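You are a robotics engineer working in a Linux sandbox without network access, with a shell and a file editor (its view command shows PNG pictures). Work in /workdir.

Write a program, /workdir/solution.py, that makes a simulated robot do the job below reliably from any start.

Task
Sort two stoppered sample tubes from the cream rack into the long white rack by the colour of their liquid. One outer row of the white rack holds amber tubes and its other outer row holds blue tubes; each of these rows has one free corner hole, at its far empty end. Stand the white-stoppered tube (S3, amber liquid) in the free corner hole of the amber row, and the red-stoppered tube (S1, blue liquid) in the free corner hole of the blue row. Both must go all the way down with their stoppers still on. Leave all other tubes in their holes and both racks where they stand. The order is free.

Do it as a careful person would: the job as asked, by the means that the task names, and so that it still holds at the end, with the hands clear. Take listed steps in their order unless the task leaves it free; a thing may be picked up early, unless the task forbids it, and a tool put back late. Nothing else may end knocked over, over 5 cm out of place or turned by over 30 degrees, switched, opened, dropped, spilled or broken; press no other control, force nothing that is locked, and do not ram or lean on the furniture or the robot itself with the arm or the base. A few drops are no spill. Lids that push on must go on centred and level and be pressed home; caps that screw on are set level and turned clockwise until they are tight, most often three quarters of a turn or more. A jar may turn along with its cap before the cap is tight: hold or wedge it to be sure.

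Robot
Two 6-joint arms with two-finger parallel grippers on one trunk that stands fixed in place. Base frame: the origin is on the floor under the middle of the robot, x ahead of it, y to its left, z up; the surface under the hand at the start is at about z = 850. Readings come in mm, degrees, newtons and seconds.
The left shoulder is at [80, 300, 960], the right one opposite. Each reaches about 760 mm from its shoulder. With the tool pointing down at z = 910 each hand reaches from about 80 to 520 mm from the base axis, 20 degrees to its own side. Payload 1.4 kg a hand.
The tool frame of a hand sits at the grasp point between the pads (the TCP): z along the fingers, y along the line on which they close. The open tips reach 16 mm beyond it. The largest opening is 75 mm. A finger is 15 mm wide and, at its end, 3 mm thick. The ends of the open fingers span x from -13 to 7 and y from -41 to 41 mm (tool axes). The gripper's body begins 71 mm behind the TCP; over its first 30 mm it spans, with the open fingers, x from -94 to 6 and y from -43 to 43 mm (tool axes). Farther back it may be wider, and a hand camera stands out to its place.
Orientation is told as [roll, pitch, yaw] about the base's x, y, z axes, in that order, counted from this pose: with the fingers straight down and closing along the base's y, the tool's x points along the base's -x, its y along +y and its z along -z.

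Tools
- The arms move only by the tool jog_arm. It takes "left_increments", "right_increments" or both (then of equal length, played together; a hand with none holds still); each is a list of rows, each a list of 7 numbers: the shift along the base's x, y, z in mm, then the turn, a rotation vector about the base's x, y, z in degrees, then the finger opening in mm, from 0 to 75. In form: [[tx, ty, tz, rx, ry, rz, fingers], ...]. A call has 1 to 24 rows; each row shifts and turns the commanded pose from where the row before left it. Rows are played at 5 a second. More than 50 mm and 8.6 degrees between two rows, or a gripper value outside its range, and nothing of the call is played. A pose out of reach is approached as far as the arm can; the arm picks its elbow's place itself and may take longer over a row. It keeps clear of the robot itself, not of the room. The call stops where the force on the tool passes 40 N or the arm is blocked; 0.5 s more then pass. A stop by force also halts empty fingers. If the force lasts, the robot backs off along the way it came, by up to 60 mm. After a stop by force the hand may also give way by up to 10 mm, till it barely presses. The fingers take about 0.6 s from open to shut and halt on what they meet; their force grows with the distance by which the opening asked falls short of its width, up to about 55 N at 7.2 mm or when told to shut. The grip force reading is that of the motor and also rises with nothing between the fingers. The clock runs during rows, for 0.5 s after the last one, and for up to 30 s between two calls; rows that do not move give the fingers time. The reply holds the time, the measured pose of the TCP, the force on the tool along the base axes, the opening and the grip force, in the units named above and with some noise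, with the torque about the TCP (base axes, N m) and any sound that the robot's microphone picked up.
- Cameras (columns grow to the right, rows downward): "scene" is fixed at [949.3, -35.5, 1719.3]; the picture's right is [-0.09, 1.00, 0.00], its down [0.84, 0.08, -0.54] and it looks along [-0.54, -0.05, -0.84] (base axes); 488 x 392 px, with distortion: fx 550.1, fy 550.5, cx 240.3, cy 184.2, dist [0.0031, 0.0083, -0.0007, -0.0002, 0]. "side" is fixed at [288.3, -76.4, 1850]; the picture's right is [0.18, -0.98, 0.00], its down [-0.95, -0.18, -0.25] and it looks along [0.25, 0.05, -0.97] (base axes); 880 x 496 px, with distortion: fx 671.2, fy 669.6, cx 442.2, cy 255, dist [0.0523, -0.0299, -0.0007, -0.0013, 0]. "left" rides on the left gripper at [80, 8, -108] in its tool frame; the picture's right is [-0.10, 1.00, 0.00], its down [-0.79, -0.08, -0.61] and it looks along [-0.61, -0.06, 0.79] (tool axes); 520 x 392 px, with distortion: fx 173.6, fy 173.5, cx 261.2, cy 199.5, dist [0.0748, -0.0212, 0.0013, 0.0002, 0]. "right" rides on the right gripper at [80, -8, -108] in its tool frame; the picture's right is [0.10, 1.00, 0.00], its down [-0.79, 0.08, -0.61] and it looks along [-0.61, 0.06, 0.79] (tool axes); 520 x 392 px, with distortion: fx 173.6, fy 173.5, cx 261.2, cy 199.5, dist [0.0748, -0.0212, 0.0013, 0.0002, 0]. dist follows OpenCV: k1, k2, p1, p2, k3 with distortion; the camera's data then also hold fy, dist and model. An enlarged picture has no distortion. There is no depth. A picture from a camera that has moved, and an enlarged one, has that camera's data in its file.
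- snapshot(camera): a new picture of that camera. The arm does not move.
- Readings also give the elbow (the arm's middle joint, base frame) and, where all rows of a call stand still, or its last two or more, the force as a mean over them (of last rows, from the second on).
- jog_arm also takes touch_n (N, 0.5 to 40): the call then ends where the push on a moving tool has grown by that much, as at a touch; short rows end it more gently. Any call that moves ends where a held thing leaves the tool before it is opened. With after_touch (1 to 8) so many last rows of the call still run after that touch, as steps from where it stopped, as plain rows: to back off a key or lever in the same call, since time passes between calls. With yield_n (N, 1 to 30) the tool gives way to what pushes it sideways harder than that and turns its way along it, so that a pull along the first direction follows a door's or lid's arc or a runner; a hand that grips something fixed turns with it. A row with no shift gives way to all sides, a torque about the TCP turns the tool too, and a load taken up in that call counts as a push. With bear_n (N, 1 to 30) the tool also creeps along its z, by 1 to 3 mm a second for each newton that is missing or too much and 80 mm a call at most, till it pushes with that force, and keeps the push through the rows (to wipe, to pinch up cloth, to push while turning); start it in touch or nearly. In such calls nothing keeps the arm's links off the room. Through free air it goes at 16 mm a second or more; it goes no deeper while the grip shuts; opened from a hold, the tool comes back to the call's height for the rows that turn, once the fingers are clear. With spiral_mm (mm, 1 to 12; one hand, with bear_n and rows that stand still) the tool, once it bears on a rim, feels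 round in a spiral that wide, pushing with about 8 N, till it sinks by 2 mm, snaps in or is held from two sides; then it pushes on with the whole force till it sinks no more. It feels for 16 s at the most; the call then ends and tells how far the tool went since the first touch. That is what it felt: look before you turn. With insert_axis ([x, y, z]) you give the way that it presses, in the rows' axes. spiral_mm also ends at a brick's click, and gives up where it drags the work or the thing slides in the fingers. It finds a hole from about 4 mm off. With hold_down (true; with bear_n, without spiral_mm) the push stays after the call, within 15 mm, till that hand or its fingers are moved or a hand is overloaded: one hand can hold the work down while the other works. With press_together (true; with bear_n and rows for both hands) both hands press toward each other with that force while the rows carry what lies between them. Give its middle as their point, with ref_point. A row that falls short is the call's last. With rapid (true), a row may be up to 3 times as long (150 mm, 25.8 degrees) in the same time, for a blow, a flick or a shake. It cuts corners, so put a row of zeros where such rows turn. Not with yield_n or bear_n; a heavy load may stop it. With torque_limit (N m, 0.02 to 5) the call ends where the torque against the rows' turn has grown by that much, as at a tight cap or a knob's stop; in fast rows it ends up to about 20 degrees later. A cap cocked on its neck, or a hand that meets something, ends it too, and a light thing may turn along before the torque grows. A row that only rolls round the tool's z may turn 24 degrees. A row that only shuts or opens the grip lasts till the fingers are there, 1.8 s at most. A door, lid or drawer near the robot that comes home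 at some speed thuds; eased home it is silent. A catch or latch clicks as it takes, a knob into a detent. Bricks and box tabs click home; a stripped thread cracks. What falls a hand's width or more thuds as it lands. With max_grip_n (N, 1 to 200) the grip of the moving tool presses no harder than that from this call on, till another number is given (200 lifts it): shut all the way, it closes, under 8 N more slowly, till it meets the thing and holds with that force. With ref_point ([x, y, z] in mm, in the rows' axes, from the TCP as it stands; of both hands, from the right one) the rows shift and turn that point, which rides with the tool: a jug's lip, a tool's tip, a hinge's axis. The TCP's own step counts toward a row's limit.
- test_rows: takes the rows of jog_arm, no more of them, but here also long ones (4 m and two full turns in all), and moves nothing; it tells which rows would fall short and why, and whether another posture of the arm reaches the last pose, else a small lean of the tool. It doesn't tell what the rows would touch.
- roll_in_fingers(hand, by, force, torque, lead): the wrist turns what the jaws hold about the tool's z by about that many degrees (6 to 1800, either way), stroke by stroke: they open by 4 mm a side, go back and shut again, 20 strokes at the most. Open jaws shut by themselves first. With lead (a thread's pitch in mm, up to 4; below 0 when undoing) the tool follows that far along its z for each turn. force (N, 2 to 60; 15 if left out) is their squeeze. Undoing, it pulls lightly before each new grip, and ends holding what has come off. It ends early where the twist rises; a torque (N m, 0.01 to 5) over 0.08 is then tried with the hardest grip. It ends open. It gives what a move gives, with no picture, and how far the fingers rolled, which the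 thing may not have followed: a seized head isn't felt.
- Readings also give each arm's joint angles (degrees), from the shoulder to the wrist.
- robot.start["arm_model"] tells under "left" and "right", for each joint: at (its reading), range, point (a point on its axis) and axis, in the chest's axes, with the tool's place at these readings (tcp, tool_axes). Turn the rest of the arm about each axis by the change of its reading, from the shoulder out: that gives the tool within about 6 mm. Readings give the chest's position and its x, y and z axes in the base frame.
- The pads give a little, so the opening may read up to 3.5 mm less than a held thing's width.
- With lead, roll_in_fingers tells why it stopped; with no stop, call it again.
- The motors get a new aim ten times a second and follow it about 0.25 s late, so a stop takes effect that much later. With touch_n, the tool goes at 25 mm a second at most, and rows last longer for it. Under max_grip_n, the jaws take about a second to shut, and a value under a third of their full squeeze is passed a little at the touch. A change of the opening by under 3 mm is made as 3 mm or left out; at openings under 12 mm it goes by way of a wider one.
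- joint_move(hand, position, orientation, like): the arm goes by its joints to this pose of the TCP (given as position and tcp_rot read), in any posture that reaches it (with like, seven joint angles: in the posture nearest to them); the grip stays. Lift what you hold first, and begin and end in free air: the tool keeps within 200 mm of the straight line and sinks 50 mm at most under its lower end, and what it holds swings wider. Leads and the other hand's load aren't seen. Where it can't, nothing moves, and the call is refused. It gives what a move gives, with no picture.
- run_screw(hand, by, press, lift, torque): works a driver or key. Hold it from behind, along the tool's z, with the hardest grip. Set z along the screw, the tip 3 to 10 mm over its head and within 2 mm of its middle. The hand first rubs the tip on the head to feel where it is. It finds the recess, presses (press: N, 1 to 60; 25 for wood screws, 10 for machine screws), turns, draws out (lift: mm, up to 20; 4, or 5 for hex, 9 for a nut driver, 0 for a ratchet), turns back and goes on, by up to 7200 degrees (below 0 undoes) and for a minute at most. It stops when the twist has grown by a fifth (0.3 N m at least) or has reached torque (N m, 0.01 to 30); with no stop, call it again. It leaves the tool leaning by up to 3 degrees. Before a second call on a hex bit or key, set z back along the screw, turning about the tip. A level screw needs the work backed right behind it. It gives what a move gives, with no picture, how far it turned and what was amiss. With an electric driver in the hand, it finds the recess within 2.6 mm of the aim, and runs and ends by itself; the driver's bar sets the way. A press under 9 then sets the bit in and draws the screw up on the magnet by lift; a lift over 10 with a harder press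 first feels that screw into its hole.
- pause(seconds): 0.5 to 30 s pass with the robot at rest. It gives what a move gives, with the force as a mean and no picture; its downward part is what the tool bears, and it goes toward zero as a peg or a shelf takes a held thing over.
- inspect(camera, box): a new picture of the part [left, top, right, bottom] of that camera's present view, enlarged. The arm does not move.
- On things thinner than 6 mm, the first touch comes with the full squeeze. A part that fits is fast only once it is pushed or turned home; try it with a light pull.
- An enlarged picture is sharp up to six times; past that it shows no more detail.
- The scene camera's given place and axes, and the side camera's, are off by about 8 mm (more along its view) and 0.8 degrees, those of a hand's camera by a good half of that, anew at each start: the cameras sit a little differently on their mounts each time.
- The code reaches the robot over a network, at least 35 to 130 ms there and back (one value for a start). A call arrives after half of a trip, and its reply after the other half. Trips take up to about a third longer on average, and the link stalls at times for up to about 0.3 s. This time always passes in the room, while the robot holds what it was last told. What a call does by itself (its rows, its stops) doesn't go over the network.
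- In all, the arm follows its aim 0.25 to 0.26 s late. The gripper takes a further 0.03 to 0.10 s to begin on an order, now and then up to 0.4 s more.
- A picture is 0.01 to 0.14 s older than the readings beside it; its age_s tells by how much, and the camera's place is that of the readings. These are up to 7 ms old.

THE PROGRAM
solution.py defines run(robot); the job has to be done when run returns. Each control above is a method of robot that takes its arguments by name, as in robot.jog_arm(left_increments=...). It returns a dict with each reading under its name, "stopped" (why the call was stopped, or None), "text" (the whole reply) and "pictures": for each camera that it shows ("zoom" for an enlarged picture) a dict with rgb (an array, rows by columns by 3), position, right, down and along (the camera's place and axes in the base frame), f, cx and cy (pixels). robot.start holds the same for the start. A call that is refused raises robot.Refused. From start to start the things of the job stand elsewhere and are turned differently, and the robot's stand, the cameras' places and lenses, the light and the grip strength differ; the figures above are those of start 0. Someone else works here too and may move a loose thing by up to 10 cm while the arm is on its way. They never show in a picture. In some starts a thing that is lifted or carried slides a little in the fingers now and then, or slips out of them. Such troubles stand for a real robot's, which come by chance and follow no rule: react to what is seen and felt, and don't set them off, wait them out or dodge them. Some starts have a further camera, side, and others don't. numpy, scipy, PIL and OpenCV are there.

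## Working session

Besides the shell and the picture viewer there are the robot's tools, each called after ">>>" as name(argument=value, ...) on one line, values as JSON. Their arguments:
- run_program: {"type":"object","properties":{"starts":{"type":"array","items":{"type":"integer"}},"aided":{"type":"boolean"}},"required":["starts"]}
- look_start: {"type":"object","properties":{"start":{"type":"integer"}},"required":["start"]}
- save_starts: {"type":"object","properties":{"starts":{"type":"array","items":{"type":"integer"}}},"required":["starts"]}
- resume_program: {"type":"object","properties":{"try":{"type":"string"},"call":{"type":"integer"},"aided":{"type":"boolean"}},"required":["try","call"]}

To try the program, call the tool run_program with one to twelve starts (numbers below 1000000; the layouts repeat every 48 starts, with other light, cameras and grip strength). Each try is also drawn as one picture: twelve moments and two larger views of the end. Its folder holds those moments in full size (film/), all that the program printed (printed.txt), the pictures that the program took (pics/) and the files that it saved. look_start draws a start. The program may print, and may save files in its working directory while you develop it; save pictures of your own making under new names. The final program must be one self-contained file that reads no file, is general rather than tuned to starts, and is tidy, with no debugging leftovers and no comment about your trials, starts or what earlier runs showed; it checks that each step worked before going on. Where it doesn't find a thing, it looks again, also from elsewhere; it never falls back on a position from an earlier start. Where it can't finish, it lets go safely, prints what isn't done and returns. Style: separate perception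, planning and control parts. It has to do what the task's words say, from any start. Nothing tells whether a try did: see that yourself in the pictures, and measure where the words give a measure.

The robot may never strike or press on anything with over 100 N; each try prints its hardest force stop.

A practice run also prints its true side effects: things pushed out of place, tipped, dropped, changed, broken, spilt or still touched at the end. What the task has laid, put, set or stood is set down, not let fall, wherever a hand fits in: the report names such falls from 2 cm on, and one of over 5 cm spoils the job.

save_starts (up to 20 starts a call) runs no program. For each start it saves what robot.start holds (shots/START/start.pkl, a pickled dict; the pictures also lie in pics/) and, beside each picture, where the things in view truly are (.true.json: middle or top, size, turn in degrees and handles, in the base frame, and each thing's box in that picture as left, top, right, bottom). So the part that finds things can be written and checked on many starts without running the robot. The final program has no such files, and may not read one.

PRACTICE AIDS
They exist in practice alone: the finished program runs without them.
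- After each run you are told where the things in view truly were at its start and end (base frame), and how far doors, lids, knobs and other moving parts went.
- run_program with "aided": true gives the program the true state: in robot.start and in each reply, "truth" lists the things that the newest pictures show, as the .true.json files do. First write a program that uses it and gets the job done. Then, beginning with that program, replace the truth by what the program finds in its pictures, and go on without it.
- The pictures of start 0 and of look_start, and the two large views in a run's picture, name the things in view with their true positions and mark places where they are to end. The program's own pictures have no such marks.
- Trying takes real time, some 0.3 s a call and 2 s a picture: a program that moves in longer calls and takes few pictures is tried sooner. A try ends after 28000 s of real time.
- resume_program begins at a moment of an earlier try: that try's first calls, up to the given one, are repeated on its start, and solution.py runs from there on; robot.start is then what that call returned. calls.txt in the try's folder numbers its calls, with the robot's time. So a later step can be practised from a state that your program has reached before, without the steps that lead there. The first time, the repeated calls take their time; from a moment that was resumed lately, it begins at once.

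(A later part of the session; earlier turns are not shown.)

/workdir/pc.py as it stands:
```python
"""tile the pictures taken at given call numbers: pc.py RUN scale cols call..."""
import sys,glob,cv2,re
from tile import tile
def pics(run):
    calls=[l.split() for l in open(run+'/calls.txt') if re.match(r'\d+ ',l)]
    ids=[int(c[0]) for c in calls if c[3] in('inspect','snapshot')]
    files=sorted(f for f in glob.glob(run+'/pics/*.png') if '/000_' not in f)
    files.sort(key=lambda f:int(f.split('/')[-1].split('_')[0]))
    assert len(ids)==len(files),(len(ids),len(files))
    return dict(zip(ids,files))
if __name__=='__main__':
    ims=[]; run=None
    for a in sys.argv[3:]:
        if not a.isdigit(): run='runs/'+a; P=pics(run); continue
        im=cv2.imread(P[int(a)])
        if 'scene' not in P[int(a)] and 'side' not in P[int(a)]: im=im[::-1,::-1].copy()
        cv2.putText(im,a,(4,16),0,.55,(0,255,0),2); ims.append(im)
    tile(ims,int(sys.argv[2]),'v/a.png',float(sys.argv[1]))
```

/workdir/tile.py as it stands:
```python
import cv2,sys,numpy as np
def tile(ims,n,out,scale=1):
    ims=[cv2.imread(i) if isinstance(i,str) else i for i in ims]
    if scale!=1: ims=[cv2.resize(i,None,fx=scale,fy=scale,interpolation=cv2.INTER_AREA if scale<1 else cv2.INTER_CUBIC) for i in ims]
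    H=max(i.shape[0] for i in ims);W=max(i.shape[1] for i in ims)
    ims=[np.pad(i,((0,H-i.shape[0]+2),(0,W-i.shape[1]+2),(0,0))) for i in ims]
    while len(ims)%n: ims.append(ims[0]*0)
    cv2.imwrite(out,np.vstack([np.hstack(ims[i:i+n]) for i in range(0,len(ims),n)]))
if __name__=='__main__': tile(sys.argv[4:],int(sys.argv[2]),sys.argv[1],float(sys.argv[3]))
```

>>> run_program(starts=[4803,4812,4820,4826])

```text
start 4803: the program ran to its end; ended at 523 s after 282 calls; force stops 0; side effects: sample was dropped, not set down; picture: runs/067_start4803/film.png
truly, at the start (base frame, mm): sample tube middle [533.0, 204.0, 905.0], turned -90.0 degrees; white rack back row hole 15 top [743.0, -156.0, 887.0], turned -90.0 degrees; sample tube middle [533.0, 256.0, 905.0], turned -90.0 degrees; white rack front row hole 1 top [677.0, 56.0, 887.0], turned -90.0 degrees; tube stopper middle [533.0, 256.0, 957.0], turned -90.0 degrees; glass test tube middle [558.0, 229.0, 905.0], turned -90.0 degrees; tube stopper middle [533.0, 204.0, 957.0], turned -90.0 degrees; cream tube rack middle [546.0, 190.0, 881.0], turned -90.0 degrees; glass test tube middle [558.0, 178.0, 905.0], turned -90.0 degrees; blank tube middle [533.0, 126.0, 905.0], turned -90.0 degrees; glass test tube middle [679.0, -156.0, 937.0], turned -90.0 degrees; glass test tube middle [679.0, -141.0, 937.0], turned -90.0 degrees; glass test tube middle [679.0, -126.0, 937.0], turned -90.0 degrees; glass test tube middle [679.0, -111.0, 937.0], turned -90.0 degrees; vortex mixer speed dial middle [578.0, 598.0, 883.0], turned to 0.0 degrees (shut 0.0, open 140.0); glass test tube middle [678.0, -95.0, 937.0], turned -90.0 degrees
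truly, at the end (base frame, mm): sample tube middle [532.0, 204.0, 905.0], turned -90.0 degrees; white rack back row hole 15 top [743.0, -156.0, 887.0], turned -90.0 degrees; sample tube middle [511.0, -72.0, 856.0], turned -152.0 degrees; white rack front row hole 1 top [677.0, 56.0, 887.0], turned -90.0 degrees; vortex mixer speed dial middle [578.0, 598.0, 883.0], turned to 0.0 degrees (shut 0.0, open 140.0); vortex mixer mode dial middle [578.0, 653.0, 883.0], turned to 50.0 degrees (shut 0.0, open 100.0); controller power switch middle [637.0, -594.0, 913.0], turned to -9.0 degrees (shut -9.0, open 9.0); glass test tube middle [679.0, -156.0, 937.0], turned -90.0 degrees; vortex mixer cup middle [677.0, 625.0, 951.0], slid to -0.0 (shut 0.0, open 3.0); glass test tube middle [679.0, -141.0, 937.0], turned -90.0 degrees; tube stopper middle [536.0, -118.0, 857.0], turned -152.0 degrees; glass test tube middle [679.0, -126.0, 937.0], turned -90.0 degrees; vortex mixer middle [665.0, 625.0, 893.0], turned -90.0 degrees; glass test tube middle [679.0, -111.0, 937.0], turned -90.0 degrees; colorimeter filter dial middle [614.0, 784.0, 921.0], turned to 0.0 degrees (shut 0.0, open 110.0); glass test tube middle [678.0, -95.0, 937.0], turned -90.0 degrees
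truly, parts that move: vortex mixer speed dial turns from 0 (shut) to 140 (open) degrees: 0 at the start, 0 to 0 on the way, 0 at the end; controller power switch turns from -9 (shut) to 9 (open) degrees: -9 at the start, -9 to -9 on the way, -9 at the end; vortex mixer mode dial turns from 0 (shut) to 100 (open) degrees: 50 at the start, 50 to 50 on the way, 50 at the end; controller test button slides from 0 (shut) to 2 (open) mm: -0 at the start, -0 to -0 on the way, -0 at the end; controller reset button slides from 0 (shut) to 2 (open) mm: -0 at the start, -0 to -0 on the way, -0 at the end; colorimeter filter dial turns from 0 (shut) to 110 (open) degrees: 0 at the start, 0 to 0 on the way, 0 at the end; vortex mixer cup slides from 0 (shut) to 3 (open) mm: -0 at the start, -0 to -0 on the way, -0 at the end; controller mode selector turns from 0 (shut) to 60 (open) degrees: 0 at the start, 0 to 0 on the way, 0 at the end
forced drop
S1 (blue, red stopper) lies where neither hand can take it
S1 (blue, red stopper) lies where neither hand can take it
S1 (blue, red stopper) lies where neither hand can take it
S1 (blue, red stopper) lies where neither hand can take it
S1 (blue, red stopper) lies where neither hand can take it
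S1 (blue, red stopper) lies where neither hand can take it
S1 (blue, red stopper) is NOT in its hole
S3 (amber, white stopper) is in its hole

start 4812: the program ran to its end; ended at 520 s after 310 calls; force stops 0; side effects: sample/cap tipped; sample/cap on the floor; sample broken; spilled 4 ml or g; sample/cap was pushed out of place; something was spilt; picture: runs/067_start4812/film.png
truly, at the start (base frame, mm): sample tube middle [487.0, 251.0, 905.0], turned -90.0 degrees; white rack back row hole 15 top [697.0, -109.0, 887.0], turned -90.0 degrees; sample tube middle [487.0, 303.0, 905.0], turned -90.0 degrees; white rack front row hole 1 top [631.0, 103.0, 887.0], turned -90.0 degrees; tube stopper middle [487.0, 303.0, 957.0], turned -90.0 degrees; tube stopper middle [487.0, 251.0, 957.0], turned -90.0 degrees; cream tube rack middle [500.0, 237.0, 881.0], turned -90.0 degrees; glass test tube middle [512.0, 276.0, 905.0], turned -90.0 degrees; glass test tube middle [512.0, 225.0, 905.0], turned -90.0 degrees; blank tube middle [487.0, 173.0, 905.0], turned -90.0 degrees; glass test tube middle [633.0, -109.0, 937.0], turned -90.0 degrees; glass test tube middle [633.0, -94.0, 937.0], turned -90.0 degrees; glass test tube middle [633.0, -79.0, 937.0], turned -90.0 degrees; glass test tube middle [633.0, -64.0, 937.0], turned -90.0 degrees; glass test tube middle [632.0, -48.0, 937.0], turned -90.0 degrees; glass test tube middle [632.0, -33.0, 937.0], turned -90.0 degrees
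truly, at the end (base frame, mm): sample tube middle [487.0, 251.0, 905.0], turned -90.0 degrees; white rack back row hole 15 top [697.0, -109.0, 887.0], turned -90.0 degrees; white rack front row hole 1 top [631.0, 103.0, 887.0], turned -90.0 degrees; vortex mixer speed dial middle [628.0, 598.0, 883.0], turned to 0.0 degrees (shut 0.0, open 140.0); vortex mixer mode dial middle [628.0, 653.0, 883.0], turned to 50.0 degrees (shut 0.0, open 100.0); glass test tube middle [633.0, -109.0, 937.0], turned -90.0 degrees; controller power switch middle [687.0, -594.0, 913.0], turned to -9.0 degrees (shut -9.0, open 9.0); tube stopper middle [487.0, 251.0, 957.0], turned -90.0 degrees; glass test tube middle [633.0, -94.0, 937.0], turned -90.0 degrees; glass test tube middle [633.0, -79.0, 937.0], turned -90.0 degrees; vortex mixer cup middle [727.0, 625.0, 951.0], slid to -0.0 (shut 0.0, open 3.0); glass test tube middle [513.0, 277.0, 905.0], turned -90.0 degrees; glass test tube middle [633.0, -64.0, 937.0], turned -90.0 degrees; colorimeter power switch middle [629.0, 780.0, 881.0], turned to -9.0 degrees (shut -9.0, open 9.0); colorimeter filter dial middle [664.0, 784.0, 921.0], turned to 0.0 degrees (shut 0.0, open 110.0); vortex mixer middle [715.0, 625.0, 893.0], turned -90.0 degrees
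truly, parts that move: controller power switch turns from -9 (shut) to 9 (open) degrees: -9 at the start, -9 to -9 on the way, -9 at the end; vortex mixer mode dial turns from 0 (shut) to 100 (open) degrees: 50 at the start, 50 to 50 on the way, 50 at the end; controller test button slides from 0 (shut) to 2 (open) mm: -0 at the start, -0 to -0 on the way, -0 at the end; vortex mixer speed dial turns from 0 (shut) to 140 (open) degrees: 0 at the start, 0 to 0 on the way, 0 at the end; controller reset button slides from 0 (shut) to 2 (open) mm: -0 at the start, -0 to -0 on the way, -0 at the end; vortex mixer cup slides from 0 (shut) to 3 (open) mm: -0 at the start, -0 to -0 on the way, -0 at the end; colorimeter power switch turns from -9 (shut) to 9 (open) degrees: -9 at the start, -9 to -9 on the way, -9 at the end; colorimeter filter dial turns from 0 (shut) to 110 (open) degrees: 0 at the start, 0 to 0 on the way, 0 at the end
forced drop
S1 (blue, red stopper) isn't seen in either rack or on the table
S1 (blue, red stopper) isn't seen in either rack or on the table
S1 (blue, red stopper) isn't seen in either rack or on the table
S1 (blue, red stopper) isn't seen in either rack or on the table
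S1 (blue, red stopper) isn't seen in either rack or on the table
S1 (blue, red stopper) isn't seen in either rack or on the table
S1 (blue, red stopper) is NOT in its hole
S3 (amber, white stopper) is in its hole

start 4820: the program ran to its end; ended at 538 s after 291 calls; force stops 0; side effects: none; picture: runs/067_start4820/film.png
truly, at the start (base frame, mm): sample tube middle [437.0, 136.0, 905.0], turned -90.0 degrees; white rack back row hole 15 top [647.0, -225.0, 887.0], turned -90.0 degrees; sample tube middle [437.0, 188.0, 905.0], turned -90.0 degrees; white rack front row hole 1 top [581.0, -13.0, 887.0], turned -90.0 degrees; tube stopper middle [437.0, 188.0, 957.0], turned -90.0 degrees; glass test tube middle [462.0, 161.0, 905.0], turned -90.0 degrees; tube stopper middle [437.0, 136.0, 957.0], turned -90.0 degrees; cream tube rack middle [450.0, 122.0, 881.0], turned -90.0 degrees; glass test tube middle [462.0, 110.0, 905.0], turned -90.0 degrees; glass test tube middle [583.0, -225.0, 937.0], turned -90.0 degrees; glass test tube middle [583.0, -210.0, 937.0], turned -90.0 degrees; glass test tube middle [583.0, -195.0, 937.0], turned -90.0 degrees; glass test tube middle [583.0, -180.0, 937.0], turned -90.0 degrees; glass test tube middle [582.0, -164.0, 937.0], turned -90.0 degrees; glass test tube middle [582.0, -149.0, 937.0], turned -90.0 degrees; blank tube middle [437.0, 58.0, 905.0], turned -90.0 degrees
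truly, at the end (base frame, mm): sample tube middle [436.0, 136.0, 905.0], turned -90.0 degrees; white rack back row hole 15 top [647.0, -225.0, 887.0], turned -90.0 degrees; sample tube middle [498.0, -97.0, 856.0], turned 91.0 degrees; white rack front row hole 1 top [581.0, -13.0, 887.0], turned -90.0 degrees; glass test tube middle [583.0, -225.0, 937.0], turned -90.0 degrees; glass test tube middle [583.0, -210.0, 937.0], turned -90.0 degrees; glass test tube middle [583.0, -195.0, 937.0], turned -90.0 degrees; vortex mixer speed dial middle [578.0, 598.0, 883.0], turned to 0.0 degrees (shut 0.0, open 140.0); glass test tube middle [583.0, -180.0, 937.0], turned -90.0 degrees; vortex mixer mode dial middle [578.0, 653.0, 883.0], turned to 50.0 degrees (shut 0.0, open 100.0); glass test tube middle [582.0, -164.0, 937.0], turned -90.0 degrees; glass test tube middle [582.0, -149.0, 937.0], turned -90.0 degrees; glass test tube middle [582.0, -134.0, 937.0], turned -90.0 degrees; vortex mixer cup middle [677.0, 625.0, 951.0], slid to -0.0 (shut 0.0, open 3.0); controller power switch middle [637.0, -594.0, 913.0], turned to -9.0 degrees (shut -9.0, open 9.0); vortex mixer middle [665.0, 625.0, 893.0], turned -90.0 degrees
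truly, parts that move: vortex mixer mode dial turns from 0 (shut) to 100 (open) degrees: 50 at the start, 50 to 50 on the way, 50 at the end; vortex mixer speed dial turns from 0 (shut) to 140 (open) degrees: 0 at the start, 0 to 0 on the way, 0 at the end; colorimeter filter dial turns from 0 (shut) to 110 (open) degrees: 0 at the start, 0 to 0 on the way, 0 at the end; controller test button slides from 0 (shut) to 2 (open) mm: -0 at the start, -0 to -0 on the way, -0 at the end; controller reset button slides from 0 (shut) to 2 (open) mm: -0 at the start, -0 to -0 on the way, -0 at the end; controller power switch turns from -9 (shut) to 9 (open) degrees: -9 at the start, -9 to -9 on the way, -9 at the end; controller mode selector turns from 0 (shut) to 60 (open) degrees: 0 at the start, 0 to 0 on the way, 0 at the end; vortex mixer cup slides from 0 (shut) to 3 (open) mm: -0 at the start, -0 to -0 on the way, -0 at the end
forced drop
S1 (blue, red stopper) lies where neither hand can take it
S1 (blue, red stopper) lies where neither hand can take it
S1 (blue, red stopper) lies where neither hand can take it
S1 (blue, red stopper) lies where neither hand can take it
S1 (blue, red stopper) lies where neither hand can take it
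S1 (blue, red stopper) lies where neither hand can take it
S1 (blue, red stopper) is NOT in its hole
S3 (amber, white stopper) is in its hole

start 4826: the program ran to its end; ended at 623 s after 333 calls; force stops 0; side effects: none; picture: runs/067_start4826/film.png
truly, at the start (base frame, mm): sample tube middle [437.0, 437.0, 905.0], turned -90.0 degrees; white rack back row hole 15 top [647.0, 77.0, 887.0], turned -90.0 degrees; sample tube middle [437.0, 489.0, 905.0], turned -90.0 degrees; white rack front row hole 1 top [581.0, 289.0, 887.0], turned -90.0 degrees; tube stopper middle [437.0, 489.0, 957.0], turned -90.0 degrees; glass test tube middle [462.0, 462.0, 905.0], turned -90.0 degrees; tube stopper middle [437.0, 437.0, 957.0], turned -90.0 degrees; cream tube rack middle [450.0, 423.0, 881.0], turned -90.0 degrees; glass test tube middle [462.0, 411.0, 905.0], turned -90.0 degrees; controller power switch middle [637.0, -544.0, 913.0], turned to -9.0 degrees (shut -9.0, open 9.0); blank tube middle [437.0, 359.0, 905.0], turned -90.0 degrees; vortex mixer speed dial middle [578.0, 648.0, 883.0], turned to 0.0 degrees (shut 0.0, open 140.0); controller test button middle [635.0, -609.0, 909.0], slid to -0.0 (shut 0.0, open 2.0); vortex mixer mode dial middle [578.0, 703.0, 883.0], turned to 50.0 degrees (shut 0.0, open 100.0); glass test tube middle [583.0, 77.0, 937.0], turned -90.0 degrees; controller reset button middle [633.0, -654.0, 909.0], slid to -0.0 (shut 0.0, open 2.0)
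truly, at the end (base frame, mm): sample tube middle [436.0, 438.0, 905.0], turned -90.0 degrees; white rack back row hole 15 top [647.0, 77.0, 887.0], turned -90.0 degrees; sample tube middle [462.0, 159.0, 856.0], turned -135.0 degrees; white rack front row hole 1 top [581.0, 289.0, 887.0], turned -90.0 degrees; tube stopper middle [436.0, 439.0, 957.0], turned -90.0 degrees; glass test tube middle [462.0, 463.0, 905.0], turned -90.0 degrees; glass test tube middle [462.0, 412.0, 905.0], turned -90.0 degrees; cream tube rack middle [450.0, 424.0, 881.0], turned -90.0 degrees; blank tube middle [437.0, 360.0, 905.0], turned -90.0 degrees; vortex mixer speed dial middle [578.0, 648.0, 883.0], turned to 0.0 degrees (shut 0.0, open 140.0); controller power switch middle [637.0, -544.0, 913.0], turned to -9.0 degrees (shut -9.0, open 9.0); vortex mixer mode dial middle [578.0, 703.0, 883.0], turned to 50.0 degrees (shut 0.0, open 100.0); vortex mixer cup middle [677.0, 675.0, 951.0], slid to -0.0 (shut 0.0, open 3.0); controller test button middle [635.0, -609.0, 909.0], slid to -0.0 (shut 0.0, open 2.0); vortex mixer middle [665.0, 675.0, 893.0], turned -90.0 degrees; controller reset button middle [633.0, -654.0, 909.0], slid to -0.0 (shut 0.0, open 2.0)
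truly, parts that move: controller power switch turns from -9 (shut) to 9 (open) degrees: -9 at the start, -9 to -9 on the way, -9 at the end; vortex mixer speed dial turns from 0 (shut) to 140 (open) degrees: 0 at the start, 0 to 0 on the way, 0 at the end; controller test button slides from 0 (shut) to 2 (open) mm: -0 at the start, -0 to -0 on the way, -0 at the end; vortex mixer mode dial turns from 0 (shut) to 100 (open) degrees: 50 at the start, 50 to 50 on the way, 50 at the end; controller reset button slides from 0 (shut) to 2 (open) mm: -0 at the start, -0 to -0 on the way, -0 at the end; colorimeter power switch turns from -9 (shut) to 9 (open) degrees: -9 at the start, -9 to -9 on the way, -9 at the end; colorimeter filter dial turns from 0 (shut) to 110 (open) degrees: 0 at the start, 0 to 0 on the way, 0 at the end; vortex mixer cup slides from 0 (shut) to 3 (open) mm: -0 at the start, -0 to -0 on the way, -0 at the end
forced drop
the left camera doesn't see the tube where it should lie
the left camera doesn't see the tube where it should lie
the left camera doesn't see the tube where it should lie
the left camera doesn't see the tube where it should lie
the left camera doesn't see the tube where it should lie
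the left camera doesn't see the tube where it should lie
S1 (blue, red stopper) is NOT in its hole
S3 (amber, white stopper) is in its hole
```

```bash
cd /workdir; for s in 4803 4820 4826; do echo == $s; grep -E "DROP|lying|pinch|TROUBLE" runs/067_start$s/log.txt | cut -c1-150 | head -14; done; sed -n '/^def from_above/,$p' src/c_perception.py
```

```text
== 4803
[70] DROP at [483.7 -34.8 1056.]
[72] TROUBLE forced drop None
[108] lying [513.7 -67.9 855.9] hd 119 el 0.3 score 0.00 doubt 4.0 [0.1 0.2 11.8]
[108] lying [517.6 -75.2 856.] hd -61 el 0.5 score 0.85 doubt 4.0 [-0. -0. -3.5]
[108] pinch None
[108] TROUBLE S1 (blue, red stopper) lies where neither hand can take it None
[142] lying [513.6 -67.9 856.] hd 119 el 0.4 score 0.00 doubt 4.0 [0. -3.8 10.9]
[142] lying [517.5 -75.3 856.1] hd -61 el 0.4 score 0.83 doubt 4.0 [-0.1 3.3 -2.6]
[142] pinch None
[142] TROUBLE S1 (blue, red stopper) lies where neither hand can take it None
[176] lying [513.7 -67.9 856.] hd 119 el 0.2 score 0.00 doubt 4.0 [-0. -3.8 11.7]
[176] lying [517.5 -75.3 856.1] hd -61 el 0.5 score 0.82 doubt 4.0 [-0.1 3.3 -3.4]
[176] pinch None
[176] TROUBLE S1 (blue, red stopper) lies where neither hand can take it None
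== 4820
[65] DROP at [441.8 -111.5 1002.5]
[67] TROUBLE forced drop None
[107] lying [493.3 -93.8 856.] hd -180 el 0.1 score 0.00 doubt 4.0 [0. 0.8 13.7]
[107] lying [501.4 -93.7 856.] hd -1 el 0.2 score 0.73 doubt 4.0 [-0. -0.7 -5.6]
[107] pinch None
[107] TROUBLE S1 (blue, red stopper) lies where neither hand can take it None
[143] lying [493.2 -94.3 855.9] hd 180 el 0.3 score 0.00 doubt 4.0 [0.1 1.3 13.8]
[143] lying [501.5 -93.7 856.] hd -1 el 0.2 score 0.74 doubt 4.0 [-0. -0.7 -5.5]
[143] pinch None
[143] TROUBLE S1 (blue, red stopper) lies where neither hand can take it None
[179] lying [493.3 -93.8 856.] hd -180 el 0.1 score 0.00 doubt 4.0 [0. 0.8 13.7]
[179] lying [501.5 -93.6 856.] hd -1 el 0.2 score 0.73 doubt 4.0 [-0. -0.6 -5.5]
[179] pinch None
[179] TROUBLE S1 (blue, red stopper) lies where neither hand can take it None
== 4826
[62] DROP at [414.2 192.4 1031.3]
[64] TROUBLE forced drop None
[99] lying [450.4 165.7 856.1] hd 136 el 0.1 score 0.00 doubt 4.0 [-0.1 4.2 13.7]
[99] lying [456.2 159.7 856.] hd -43 el 0.5 score 0.78 doubt 4.0 [-0. -4.4 -5.3]
[99] pinch ('left', 26, 0, '[216.6 624.7 856.] hd 64 el 0.0')
[101] >> pinch_up
[104] lying [463.2 152.1 861.1] hd -44 el 1.1 score 0.00 doubt 12.0 [-5. -0.7 10.4]
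[104] TROUBLE the left camera doesn't see the tube where it should lie None
[139] lying [450.4 165.8 856.1] hd 136 el 0.1 score 0.00 doubt 4.0 [-0.1 4.2 13.7]
[139] lying [456.4 159.9 856.] hd -43 el 0.5 score 0.78 doubt 4.0 [-0. -4. -5.3]
[139] pinch ('left', 26, 0, '[216.6 624.7 856.] hd 64 el 0.0')
[141] >> pinch_up
[144] lying [462.8 152.5 862.] hd -44 el 1.2 score 0.67 doubt 12.0 [-5.9 -1. 9.8]
[146] lying [462.6 153. 860.5] hd -44 el 1.2 score 0.71 doubt 5.7 [1.5 0.3 -0.5]
def from_above(view, height):
    """A grid of points this high over the table, and where they lie in a view."""
    x, y = np.meshgrid(np.arange(200, 1000, CELL), np.arange(-520, 680, CELL))
    grid = np.dstack([x, y, np.full_like(x, TABLE_Z + height)])
    return grid, view.pixels(apply(inverse(view.pose), grid))


def scan_table(view, rack, count):
    """Likely places of a rack anywhere on the table: matches its top plate in a view from above."""
    grid, pixels = from_above(view, rack.top)
    field = orientation_field(*log_gradients(sample(view.rgb, pixels), 0.6))
    field *= ndimage.binary_erosion(view.inside(pixels), iterations=2)[..., None]
    spectrum = fft.fft2(field[..., 0] + 1j * field[..., 1])
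    edges = rack.edges[np.abs(rack.edges[:, 2] - rack.top) < 0.01]
    best, best_yaw = np.full(field.shape[:2], -1.0), np.zeros(field.shape[:2])
    for yaw in np.arange(0, np.pi, 1.6 * CELL / rack.size[1]):
        spin = turn(yaw * UP)[:2, :2]
        columns, rows = np.rint(edges[:, :2] @ spin.T / CELL).astype(int).T
        template = np.zeros(field.shape[:2], np.complex64)
        np.add.at(template, (rows, columns), -((edges[:, 3:5] @ spin.T) @ (1, 1j)) ** 2)
        match = fft.ifft2(spectrum * np.conj(fft.fft2(template))).real / len(edges)
        best_yaw[match > best] = yaw
        best = np.maximum(best, match)
    peaks = np.argwhere(best == ndimage.maximum_filter(best, 25))
    peaks = peaks[np.argsort(-best[tuple(peaks.T)])[:count]]
    return [frame(turn(best_yaw[row, column] * UP), (*grid[row, column, :2], TABLE_Z)) for row, column in peaks]


def scan_changes(view, before):
    """Likely poses of a tube that has come to lie on the table since an earlier view of the same camera."""
    grid, pixels = from_above(view, TUBE_RADIUS)
    now, then = (np.log(cv2.GaussianBlur(each.rgb.astype(np.float32), (0, 0), 0.9) + 25) for each in (view, before))
    changed = sample(np.abs(now - then).max(2), pixels) > 0.13
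    labels, count = ndimage.label(ndimage.binary_closing(changed, np.ones((3, 3)), iterations=5))
    patches = []
    for label in range(1, count + 1):
        middle, (length, width), angle = cv2.minAreaRect(grid[labels == label][:, :2].astype(np.float32))
        if max(length, width) > 40 and min(length, width) < 45:
            unlike = abs(max(length, width) - TUBE_LENGTH - STOPPER_HEIGHT) + 2 * abs(min(length, width) - 16)
            patches.append((unlike, middle, angle + 90 * (width > length)))
    return [[lying(*middle, angle + flip) for flip in (0, 180)] for _, middle, angle in sorted(patches)[:4]]


def find_mount(view, mount, opening):
    """The camera's pose on the tool, from where the two dark fingertips show; None if they don't."""
    tips = np.array([[FINGER_EDGE, side * (opening / 2 + 1.8), FINGER_REACH] for side in (-1, 1)])
    grey = cv2.GaussianBlur(view.rgb.max(2), (0, 0), 1.0)
    dark = cv2.threshold(grey, 0, 1, cv2.THRESH_BINARY_INV + cv2.THRESH_OTSU)[1]
    labels = cv2.connectedComponents(dark)[1]
    found = []
    for tip in tips:
        face = tip - list(itertools.product((0, 8, 16), (-4, 0, 4), (20, 26, 32)))
        columns, rows = np.clip(view.pixels(apply(inverse(mount), face)), 0, view.size - 1).astype(int).T
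        votes = np.bincount(labels[rows, columns], minlength=2)[1:]
        if not votes.any():
            return None
        finger = np.argwhere(labels == votes.argmax() + 1)[:, ::-1]
        end, stem = view.pixels(apply(inverse(mount), [tip, tip - (0, 0, 10)]))
        height = finger @ unit(end - stem)
        found.append(finger[height > height.max() - 2.5].mean(0))

    def misses(origin):
        return (view.pixels(apply(inverse(frame(mount[:3, :3], origin)), tips)) - found).ravel()

    fit = optimize.least_squares(misses, mount[:3, 3])
    if np.abs(fit.fun).max() > 0.008 * view.f or np.linalg.norm(fit.x - mount[:3, 3]) > 35:
        return None
    return frame(mount[:3, :3], fit.x)


class TubeFit:
    """Fits a stoppered tube to several pictures.

    Each sight is a view with its camera's pose; all poses are in one frame. The spread tells how far the
    tube may be off along and about the axes of the pivot, a pose in that frame.
    """

    def __init__(self, sights, colour, pose, pivot, spread, hidden=None):
        self.colour, self.start, self.pivot, self.spread = colour, pose, pivot, np.asarray(spread, float)
        self.sights = []
        for view, camera in sights:
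            eye = apply(inverse(pose), camera[:3, 3])
            edges, marks = tube_edges(eye), liquid_marks(eye)
            if hidden is not None:
                edges, marks = (part[~hidden(apply(pose, part[:, :3]), camera[:3, 3])] for part in (edges, marks))
            self.sights.append((view, inverse(camera), edges, marks, view.f / np.linalg.norm(eye - 50 * UP)))

    def pose(self, step):
        pose = self.pivot @ nudge(step) @ inverse(self.pivot) @ self.start
        return frame(pose[:3, :3], pose[:3, 3])

    def scores(self, steps, sights, blur=0.0):
        """How well edges and colour agree with the sights after each of these steps (blur in mm)."""
        spins = Rotation.from_rotvec(steps[:, 3:]).as_matrix().astype(np.float32)
        local = inverse(self.pivot) @ self.start
        edge_sum, edge_count, colour_sum, colour_count = 0.0, 0.0, 0.0, 0.0
        for view, to_camera, edges, marks, scale in sights:
            field, colours = view.field, np.ascontiguousarray(view.colours[..., self.colour])
            if blur:
                field, colours = (cv2.GaussianBlur(image, (0, 0), blur * scale) for image in (field, colours))
                field *= np.sqrt(max(blur * scale, 1))
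            points = apply(local, np.r_[edges[:, :3], marks[:, :3]]) @ spins.transpose(0, 2, 1) + steps[:, None, :3]
            pixels = view.pixels(apply(to_camera @ self.pivot, points))
            inside = view.inside(pixels)
            wanted = doubled(view.outline(to_camera @ self.start, edges)[1])
            edge_sum += ((sample(field, pixels[:, :len(edges)]) * wanted).sum(-1) * inside[:, :len(edges)]).sum(1)
            colour_sum += sample(colours, pixels[:, len(edges):]) @ marks[:, 3]
            edge_count += inside[:, :len(edges)].sum(1).mean()
            colour_count += (inside[:, len(edges):] @ (marks[:, 3] > 0).astype(float)).mean()
        return edge_sum / max(edge_count, 30), colour_sum / max(colour_count, 15)

    def merit(self, steps, blur=0.0):
        edges, colour = self.scores(steps, self.sights, blur)
        return edges + 0.4 * colour - 0.004 * ((steps / self.spread) ** 2).sum(1)

    def refine(self, step, reaches):
        """Pulls the tube's edges onto those of the pictures."""
        prior = np.diag(1 / self.spread ** 2)
        for reach in reaches:
            pose, rows, gaps, trust = self.pose(step), [], [], []
            for view, to_camera, edges, _, scale in self.sights:
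                pixels, normals = view.outline(to_camera @ pose, edges)
                gap, clearness = view.nearest_edges(pixels, normals, max(reach * scale, 1.0))
                points = apply(to_camera @ pose, edges[:, :3])
                slope = np.c_[normals, -(normals * points[:, :2] / points[:, 2:]).sum(1)] * view.f / points[:, 2:]
                slope = slope @ (to_camera @ self.pivot)[:3, :3] / scale
                arms = apply(inverse(self.pivot) @ pose, edges[:, :3]) - step[:3]
                rows.append(np.c_[slope, np.cross(arms, slope)])
                gaps.append(gap / scale)
                trust.append(clearness / (0.3 ** 2 + (1.5 / scale) ** 2 + reach ** 2))
            jacobian, gaps, trust = np.vstack(rows), np.concatenate(gaps), np.concatenate(trust)
            change = np.zeros(6)
            for width in (reach, reach / 1.5, reach / 2):
                weights = trust / (1 + ((gaps - jacobian @ change) / width) ** 2)
                information = jacobian.T @ (jacobian * weights[:, None]) + prior
                change = np.linalg.solve(information, jacobian.T @ (weights * gaps) - prior @ step)
            step = step + change
        return step

    def best(self):
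        """The tube's pose, the score of its edges in each sight, and that of its colour."""
        dice = np.random.default_rng(0)
        steps, spread = np.zeros((1, 6)), self.spread
        for blur, kept in ((1.6, 30), (1.0, 20), (0.6, 12), (0.4, 6)):
            steps = np.r_[steps, steps[dice.integers(len(steps), size=900)] + dice.normal(size=(900, 6)) * spread]
            steps = steps[np.argsort(-self.merit(steps, blur))[:kept]]
            spread = np.minimum(self.spread, blur * np.repeat([0.9, 0.016], 3))
        steps = np.array([self.refine(step, (1.0, 0.7, 0.5, 0.4, 0.3)) for step in (np.zeros(6), *steps)])
        step = steps[None, self.merit(steps).argmax()]
        edges = [self.scores(step, [sight])[0][0] for sight in self.sights]
        return self.pose(step[0]), edges, self.scores(step, self.sights)[1][0]


def hole_evidence(view, rack, pose, hole):
    """How much a hole seems to hold a tube, a stopper, and each colour (all about 0 to 1)."""
    foot = np.r_[hole, rack.seat]
    eye = inverse(pose)[:3, 3]
    tube = pose @ frame(None, foot)
    side = np.cross(UP, unit((eye - foot) * (1, 1, 0)))
    glass = [line_samples(x * side + 62 * UP, x * side + 98 * UP, 3.0) for x in (-5.7, 5.7)]
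    glass += [ring_samples(0, 0, TUBE_LENGTH, 5.8, 20)]
    stopper = tube_edges(eye - foot)
    leans = [frame(turn((a, b, 0))) for a, b in itertools.product(np.linspace(-0.027, 0.027, 7), repeat=2)]
    shapes = []
    for edges in (np.vstack(glass), stopper[stopper[:, 2] > 92]):
        outlines = (view.outline(tube @ lean, edges) for lean in leans)
        shapes.append(max((sample(view.field, pixels) * doubled(normals)).sum(1).mean() for pixels, normals in outlines))
    liquid = foot + [x * side + z * UP for x in (-3, 0, 3) for z in range(12, 52, 3)]
    liquid = liquid[~rack.hidden(liquid, eye, by_tubes=False)]
    head = foot + [x * side + z * UP for x in (-3, 0, 3) for z in (103, 106, 109)]
    blue, amber, _ = sample(view.colours, view.pixels(apply(pose, liquid))).sum(0) / max(len(liquid), 6)
    return *shapes, blue, amber, sample(view.colours, view.pixels(apply(pose, head)))[:, RED].mean()


def read_rack(sights, rack):
    """The holes that hold a tube, and of those the hole of each sample that is seen, by its liquid's colour.

    Each sight is a view and the rack's pose in it; a tube behind an empty hole misleads only one of them.
    """
    holes = [tuple(hole) for hole in rack.holes.reshape(-1, 2)]
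    evidence = np.array([[hole_evidence(view, rack, pose, hole) for hole in holes] for view, pose in sights])
    glass, stopper, blue, amber, red = evidence.mean(0).T
    glass = (glass + evidence[..., 0].min(0)) / 2
    likeness = {BLUE: stopper + 0.5 * red + 0.3 * blue, AMBER: stopper - 0.5 * red + 0.3 * amber}
    samples = {colour: holes[scores.argmax()] for colour, scores in likeness.items()
               if scores.max() > 0.5 and (red[scores.argmax()] > 0.4) == (colour == BLUE)}
    return [hole for hole, score in zip(holes, glass) if score > 0.29 or hole in samples.values()], samples


def find_standing(sight, rack, hole, colour, hidden):
    """The pose of a stoppered tube in a hole, on its seat or caught on the guide plate; None if none shows there."""
    starts = [frame(None, (*hole, height)) for height in (rack.seat, rack.guide - LEDGE)]
    spread = (0.6, 0.6, 3.0, 0.022, 0.022, 0.001)
    tube, edges, _ = max((TubeFit([sight], colour, start, start, spread, hidden).best() for start in starts),
                         key=lambda fit: fit[1])
    return tube if edges[0] > 0.42 else None


def fit_lying(sight, colour, tube, doubt):
    """A lying tube's pose and its score, if it may be this far off: upward, sideways and lengthwise."""
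    pivot = tube @ frame(None, TUBE_ENDS.mean(0))
    tube, edges, _ = TubeFit([sight], colour, tube, pivot, (*doubt, 0.01 + 0.008 * doubt[1], 0.02, 0.001)).best()
    view, camera = sight
    head = apply(inverse(camera) @ tube, np.outer((103, 105, 107), UP))
    has_its_stopper = (sample(view.colours, view.pixels(head))[:, RED].mean() > 0.3) == (colour == BLUE)
    return tube, edges[0] * has_its_stopper


class HoleCentre:
    """Where a hole's middle is felt to be, against where it is seen, from the places that a tube takes in it."""

    def __init__(self, likeliest=(0, 0)):
        self.grid = np.stack(np.meshgrid(*[np.arange(-2.5, 2.55, 0.1)] * 2, indexing="ij"), -1)
        self.belief = np.exp(-0.5 * ((self.grid - likeliest) ** 2).sum(-1) / 0.6 ** 2)

    def note(self, place, nearest, farthest):
        """Takes in that the middle lies within this range of distances from a place."""
        distance = np.linalg.norm(self.grid - place, axis=-1)
        self.belief *= 0.05 + np.exp(-0.5 * ((distance - np.clip(distance, nearest, farthest)) / 0.3) ** 2)
        self.belief /= self.belief.max()

    def aim(self):
        return self.grid.reshape(-1, 2)[ndimage.gaussian_filter(self.belief, 4.0).argmax()]


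def whole_view(robot, camera):
    return View(robot.snapshot(camera=camera)["pictures"][camera])


def enlarge(robot, camera, lens, points, margin=8.0):
    """An enlarged picture of points that are given in the camera's frame; lens is any whole view of that camera."""
    pixels = np.clip(lens.pixels(points), 0, lens.size)
    low, high = pixels.min(0) - margin, pixels.max(0) + margin
    half = lens.size / 2 * np.clip(((high - low) / lens.size).max(), 1 / 6, 1)
    middle = np.clip((low + high) / 2, half, lens.size - half)
    box = [*map(float, middle - half), *map(float, middle + half)]
    return View(robot.inspect(camera=camera, box=box)["pictures"]["zoom"])


def best_model(view, models, pose, swing):
    """Fits each model of a rack, either way round if there are several: the best score, its model and its pose."""
    ways = [pose @ frame(turn(half_turns * np.pi * UP)) for half_turns in range(len(models))]
    fits = [(rack, *fit_rack(view, rack, way, swing)) for rack, way in itertools.product(models, ways)]
    rack, pose, score = max(fits, key=lambda fit: fit[2])
    return score, rack, pose


def find_rack(robot, cameras, models):
    """The place on the table of the rack that one of these models fits; None if these cameras don't show it."""
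    for camera in cameras:
        whole = whole_view(robot, camera)
        for guess in scan_table(whole, models[0], 3):
            guess = inverse(whole.pose) @ guess
            view = enlarge(robot, camera, whole, apply(guess, models[0].corners))
            swing = 0.05 if camera in HANDS else min(12.0 / np.linalg.norm(guess[:3, 3]), 0.04)
            score, _, pose = best_model(view, models, guess, swing)
            if score > SURE_FIT:
                return standing(whole.pose @ pose)
    return None


def find_fallen(robot, before, colour):
    """The pose of a sample that lies on the table; None if none shows. Before has each fixed camera's earlier view."""
    for camera, earlier in before.items():
        whole = whole_view(robot, camera)
        for guesses in scan_changes(whole, earlier):
            view = enlarge(robot, camera, whole, apply(inverse(whole.pose) @ guesses[0], TUBE_ENDS), 25.0)
            fits = [fit_lying((view, view.pose), colour, guess, (1.0, 4.0, 15.0)) for guess in guesses]
            tube, score = max(fits, key=lambda fit: fit[1])
            if score > LYING_FIT:
                return tube
    return None
```

```bash
cd /workdir; grep -n -A45 "^\[141\] >> pinch_up" runs/067_start4826/log.txt | cut -c1-170; python3 pc.py 0.6 4 067_start4826 104 144 146 148 150 152 154 156
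```

```text
100:[141] >> pinch_up
101-[144]  tube [67.] -0.06 moved tip [-5.2 -0.5 9.8] top [-6.5 -1.5 9.8]
102-[144] lying [462.8 152.5 862.] hd -44 el 1.2 score 0.67 doubt 12.0 [-5.9 -1. 9.8]
103-[146]  tube [70.] 0.06 moved tip [1.4 -0.1 -0.5] top [1.5 0.6 -0.5]
104-[146] lying [462.6 153. 860.5] hd -44 el 1.2 score 0.71 doubt 5.7 [1.5 0.3 -0.5]
105-[148]  tube [68.] 0.1 moved tip [0.8 -0.1 0.1] top [0.7 0.3 0.1]
106-[148] lying [462.7 153.1 859.8] hd -43 el 1.2 score 0.69 doubt 3.3 [0.7 0.1 0.1]
107-[150]  tube [65.] 0.13 moved tip [0.5 0.2 0.1] top [0.3 0.2 0.1]
108-[150] lying [463. 153.1 859.4] hd -43 el 1.3 score 0.00 doubt 3.0 [0.4 0.2 0.1]
109-[150] TROUBLE the left camera doesn't see the tube where it should lie None
110-[160] models [0.9]
111-[160] search ['side', 'scene'] cream [440.7 428.8 850.]
112-[162] models [0.67, 0.67, 0.7, 0.7]
113-[162] search ['side', 'scene'] white [605.1 190.3 850.]
114-[168] l cream [0.87, 0.89] grip pt [-74.3 -79.9 154.3] pitch 42.7 lead [-0.5 -1. 3.] w 27.9 spare 183 place [448.3 422.6 853.5] tilt [-0.6 0.8 0.]
115-[171] l cream [0.87, 0.89] grip pt [-76. -46.4 155.4] pitch 41.9 lead [-0.9 0.5 2.8] w 27.9 spare 175 place [447.2 425.6 854.2] tilt [-1.2 0.8 0.]
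116-[171] glass [0.72, -0.01, 0.17, 0.51, 0.12, -0.09, -0.07, -0.03, 0.66, 0.15, 0.38, -0.1]
117-[171] glass [0.78, -0.04, 0.35, 0.54, 0.1, -0.0, -0.03, -0.0, 0.72, 0.37, 0.71, 0.01]
118-[171] contents [[-13.0, -65.0], [-13.0, 13.0], [13.0, -13.0], [13.0, 39.0]] {1: [-13.0, 13.0]}
119-[174] l white [0.59, 0.89] grip pt [72. -193.4 191.2] pitch 41.9 lead [-1.3 -1.3 4.] w 27.9 spare 89 place [610.8 182.7 854.] tilt [-0.2 1.1 0.]
120-[175]  tube [12.] 0.0 moved tip [-0.1 0.3 -4.3] top [-0.8 4. -4.4]
121-[175]  tube [11.] 0.0 moved tip [0. 0.3 -0.9] top [-0. 3.5 -1.]
122-[175] standing None
123-[178] l white [0.88, 1.03] grip pt [91.3 -212.4 199.5] pitch 42.7 lead [-1.3 -0.9 4.2] w 27.9 spare 74 place [611.2 180.9 853.6] tilt [0.1 1. 0.]
124-[179]  tube [16.] 0.0 moved tip [-0. -0.3 -2.4] top [-0.1 -4.5 -2.5]
125-[179]  tube [25.] 0.0 moved tip [0. 0.4 5.3] top [-0. 4.4 5.3]
126-[179] standing None
127-[182] l white [0.69, 1.02] grip pt [76.5 -185.6 196.4] pitch 42.4 lead [-1.2 1.1 4.6] w 27.9 spare 75 place [611. 185.3 854.] tilt [-0.5 1.3 0.]
128-[183]  tube [21.] 0.0 moved tip [0.3 0.3 10.7] top [4.3 4.8 10.5]
129-[183]  tube [19.] 0.0 moved tip [0.1 0.5 -5.3] top [0.2 6.3 -5.4]
130-[183] standing None
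131-[187]  tube [41.] 0.21 moved tip [-0. 2.6 14.4] top [-0.1 4.1 14.4]
132-[187] lying [450.4 165.8 856.1] hd 136 el 0.0 score 0.00 doubt 4.0 [-0.1 3.4 14.4]
133-[187]  tube [76.] 0.39 moved tip [0.5 -4.8 -6.] top [-0.4 -2.1 -6.]
134-[187] lying [456.4 159.9 856.] hd -43 el 0.5 score 0.77 doubt 4.0 [0. -3.3 -6.]
135-[187] pinch ('left', 26, 0, '[216.6 624.7 856.] hd 64 el 0.0')
136-[189] >> pinch_up
137-[192]  tube [64.] -0.04 moved tip [-5.5 -0.3 9.6] top [-6.5 -1.1 9.6]
138-[192] lying [462.9 152.8 862.1] hd -44 el 1.1 score 0.64 doubt 12.0 [-6. -0.7 9.6]
139-[194]  tube [71.] 0.08 moved tip [1.6 -0.2 -0.4] top [1.6 0.4 -0.4]
140-[194] lying [462.7 153.1 860.5] hd -44 el 1.1 score 0.00 doubt 5.7 [1.6 0.1 -0.4]
141-[194] TROUBLE the left camera doesn't see the tube where it should lie None
142-[203] models [0.9]
143-[203] search ['side', 'scene'] cream [440.7 428.8 850.]
144-[205] models [0.69, 0.69, 0.71, 0.7]
145-[205] search ['side', 'scene'] white [605.2 190.6 850.]Traceback (most recent call last):
  File "/workdir/pc.py", line 15, in <module>
    im=cv2.imread(P[int(a)])
                  ~^^^^^^^^
KeyError: 152
```

View /workdir/v/a.png

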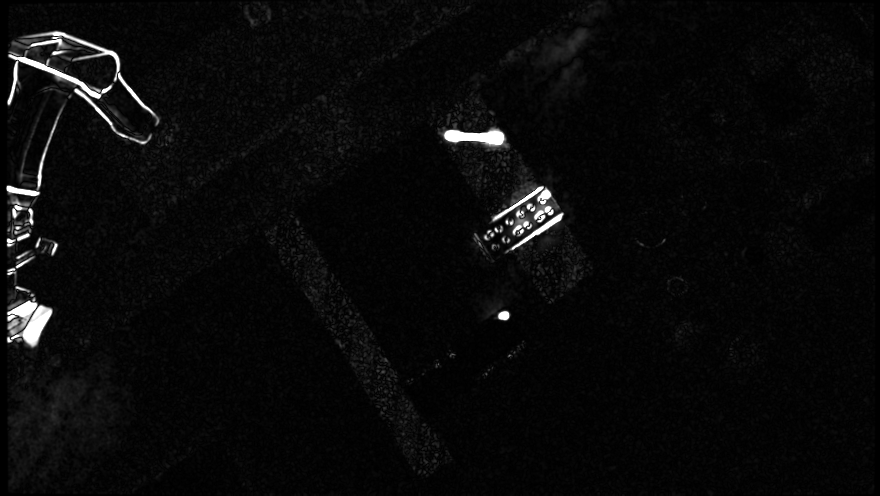

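```bash
cd /workdir; python3 pc.py 0.8 3 067_start4826 99 104 144 146 148 150
```

```text
(no output)
```

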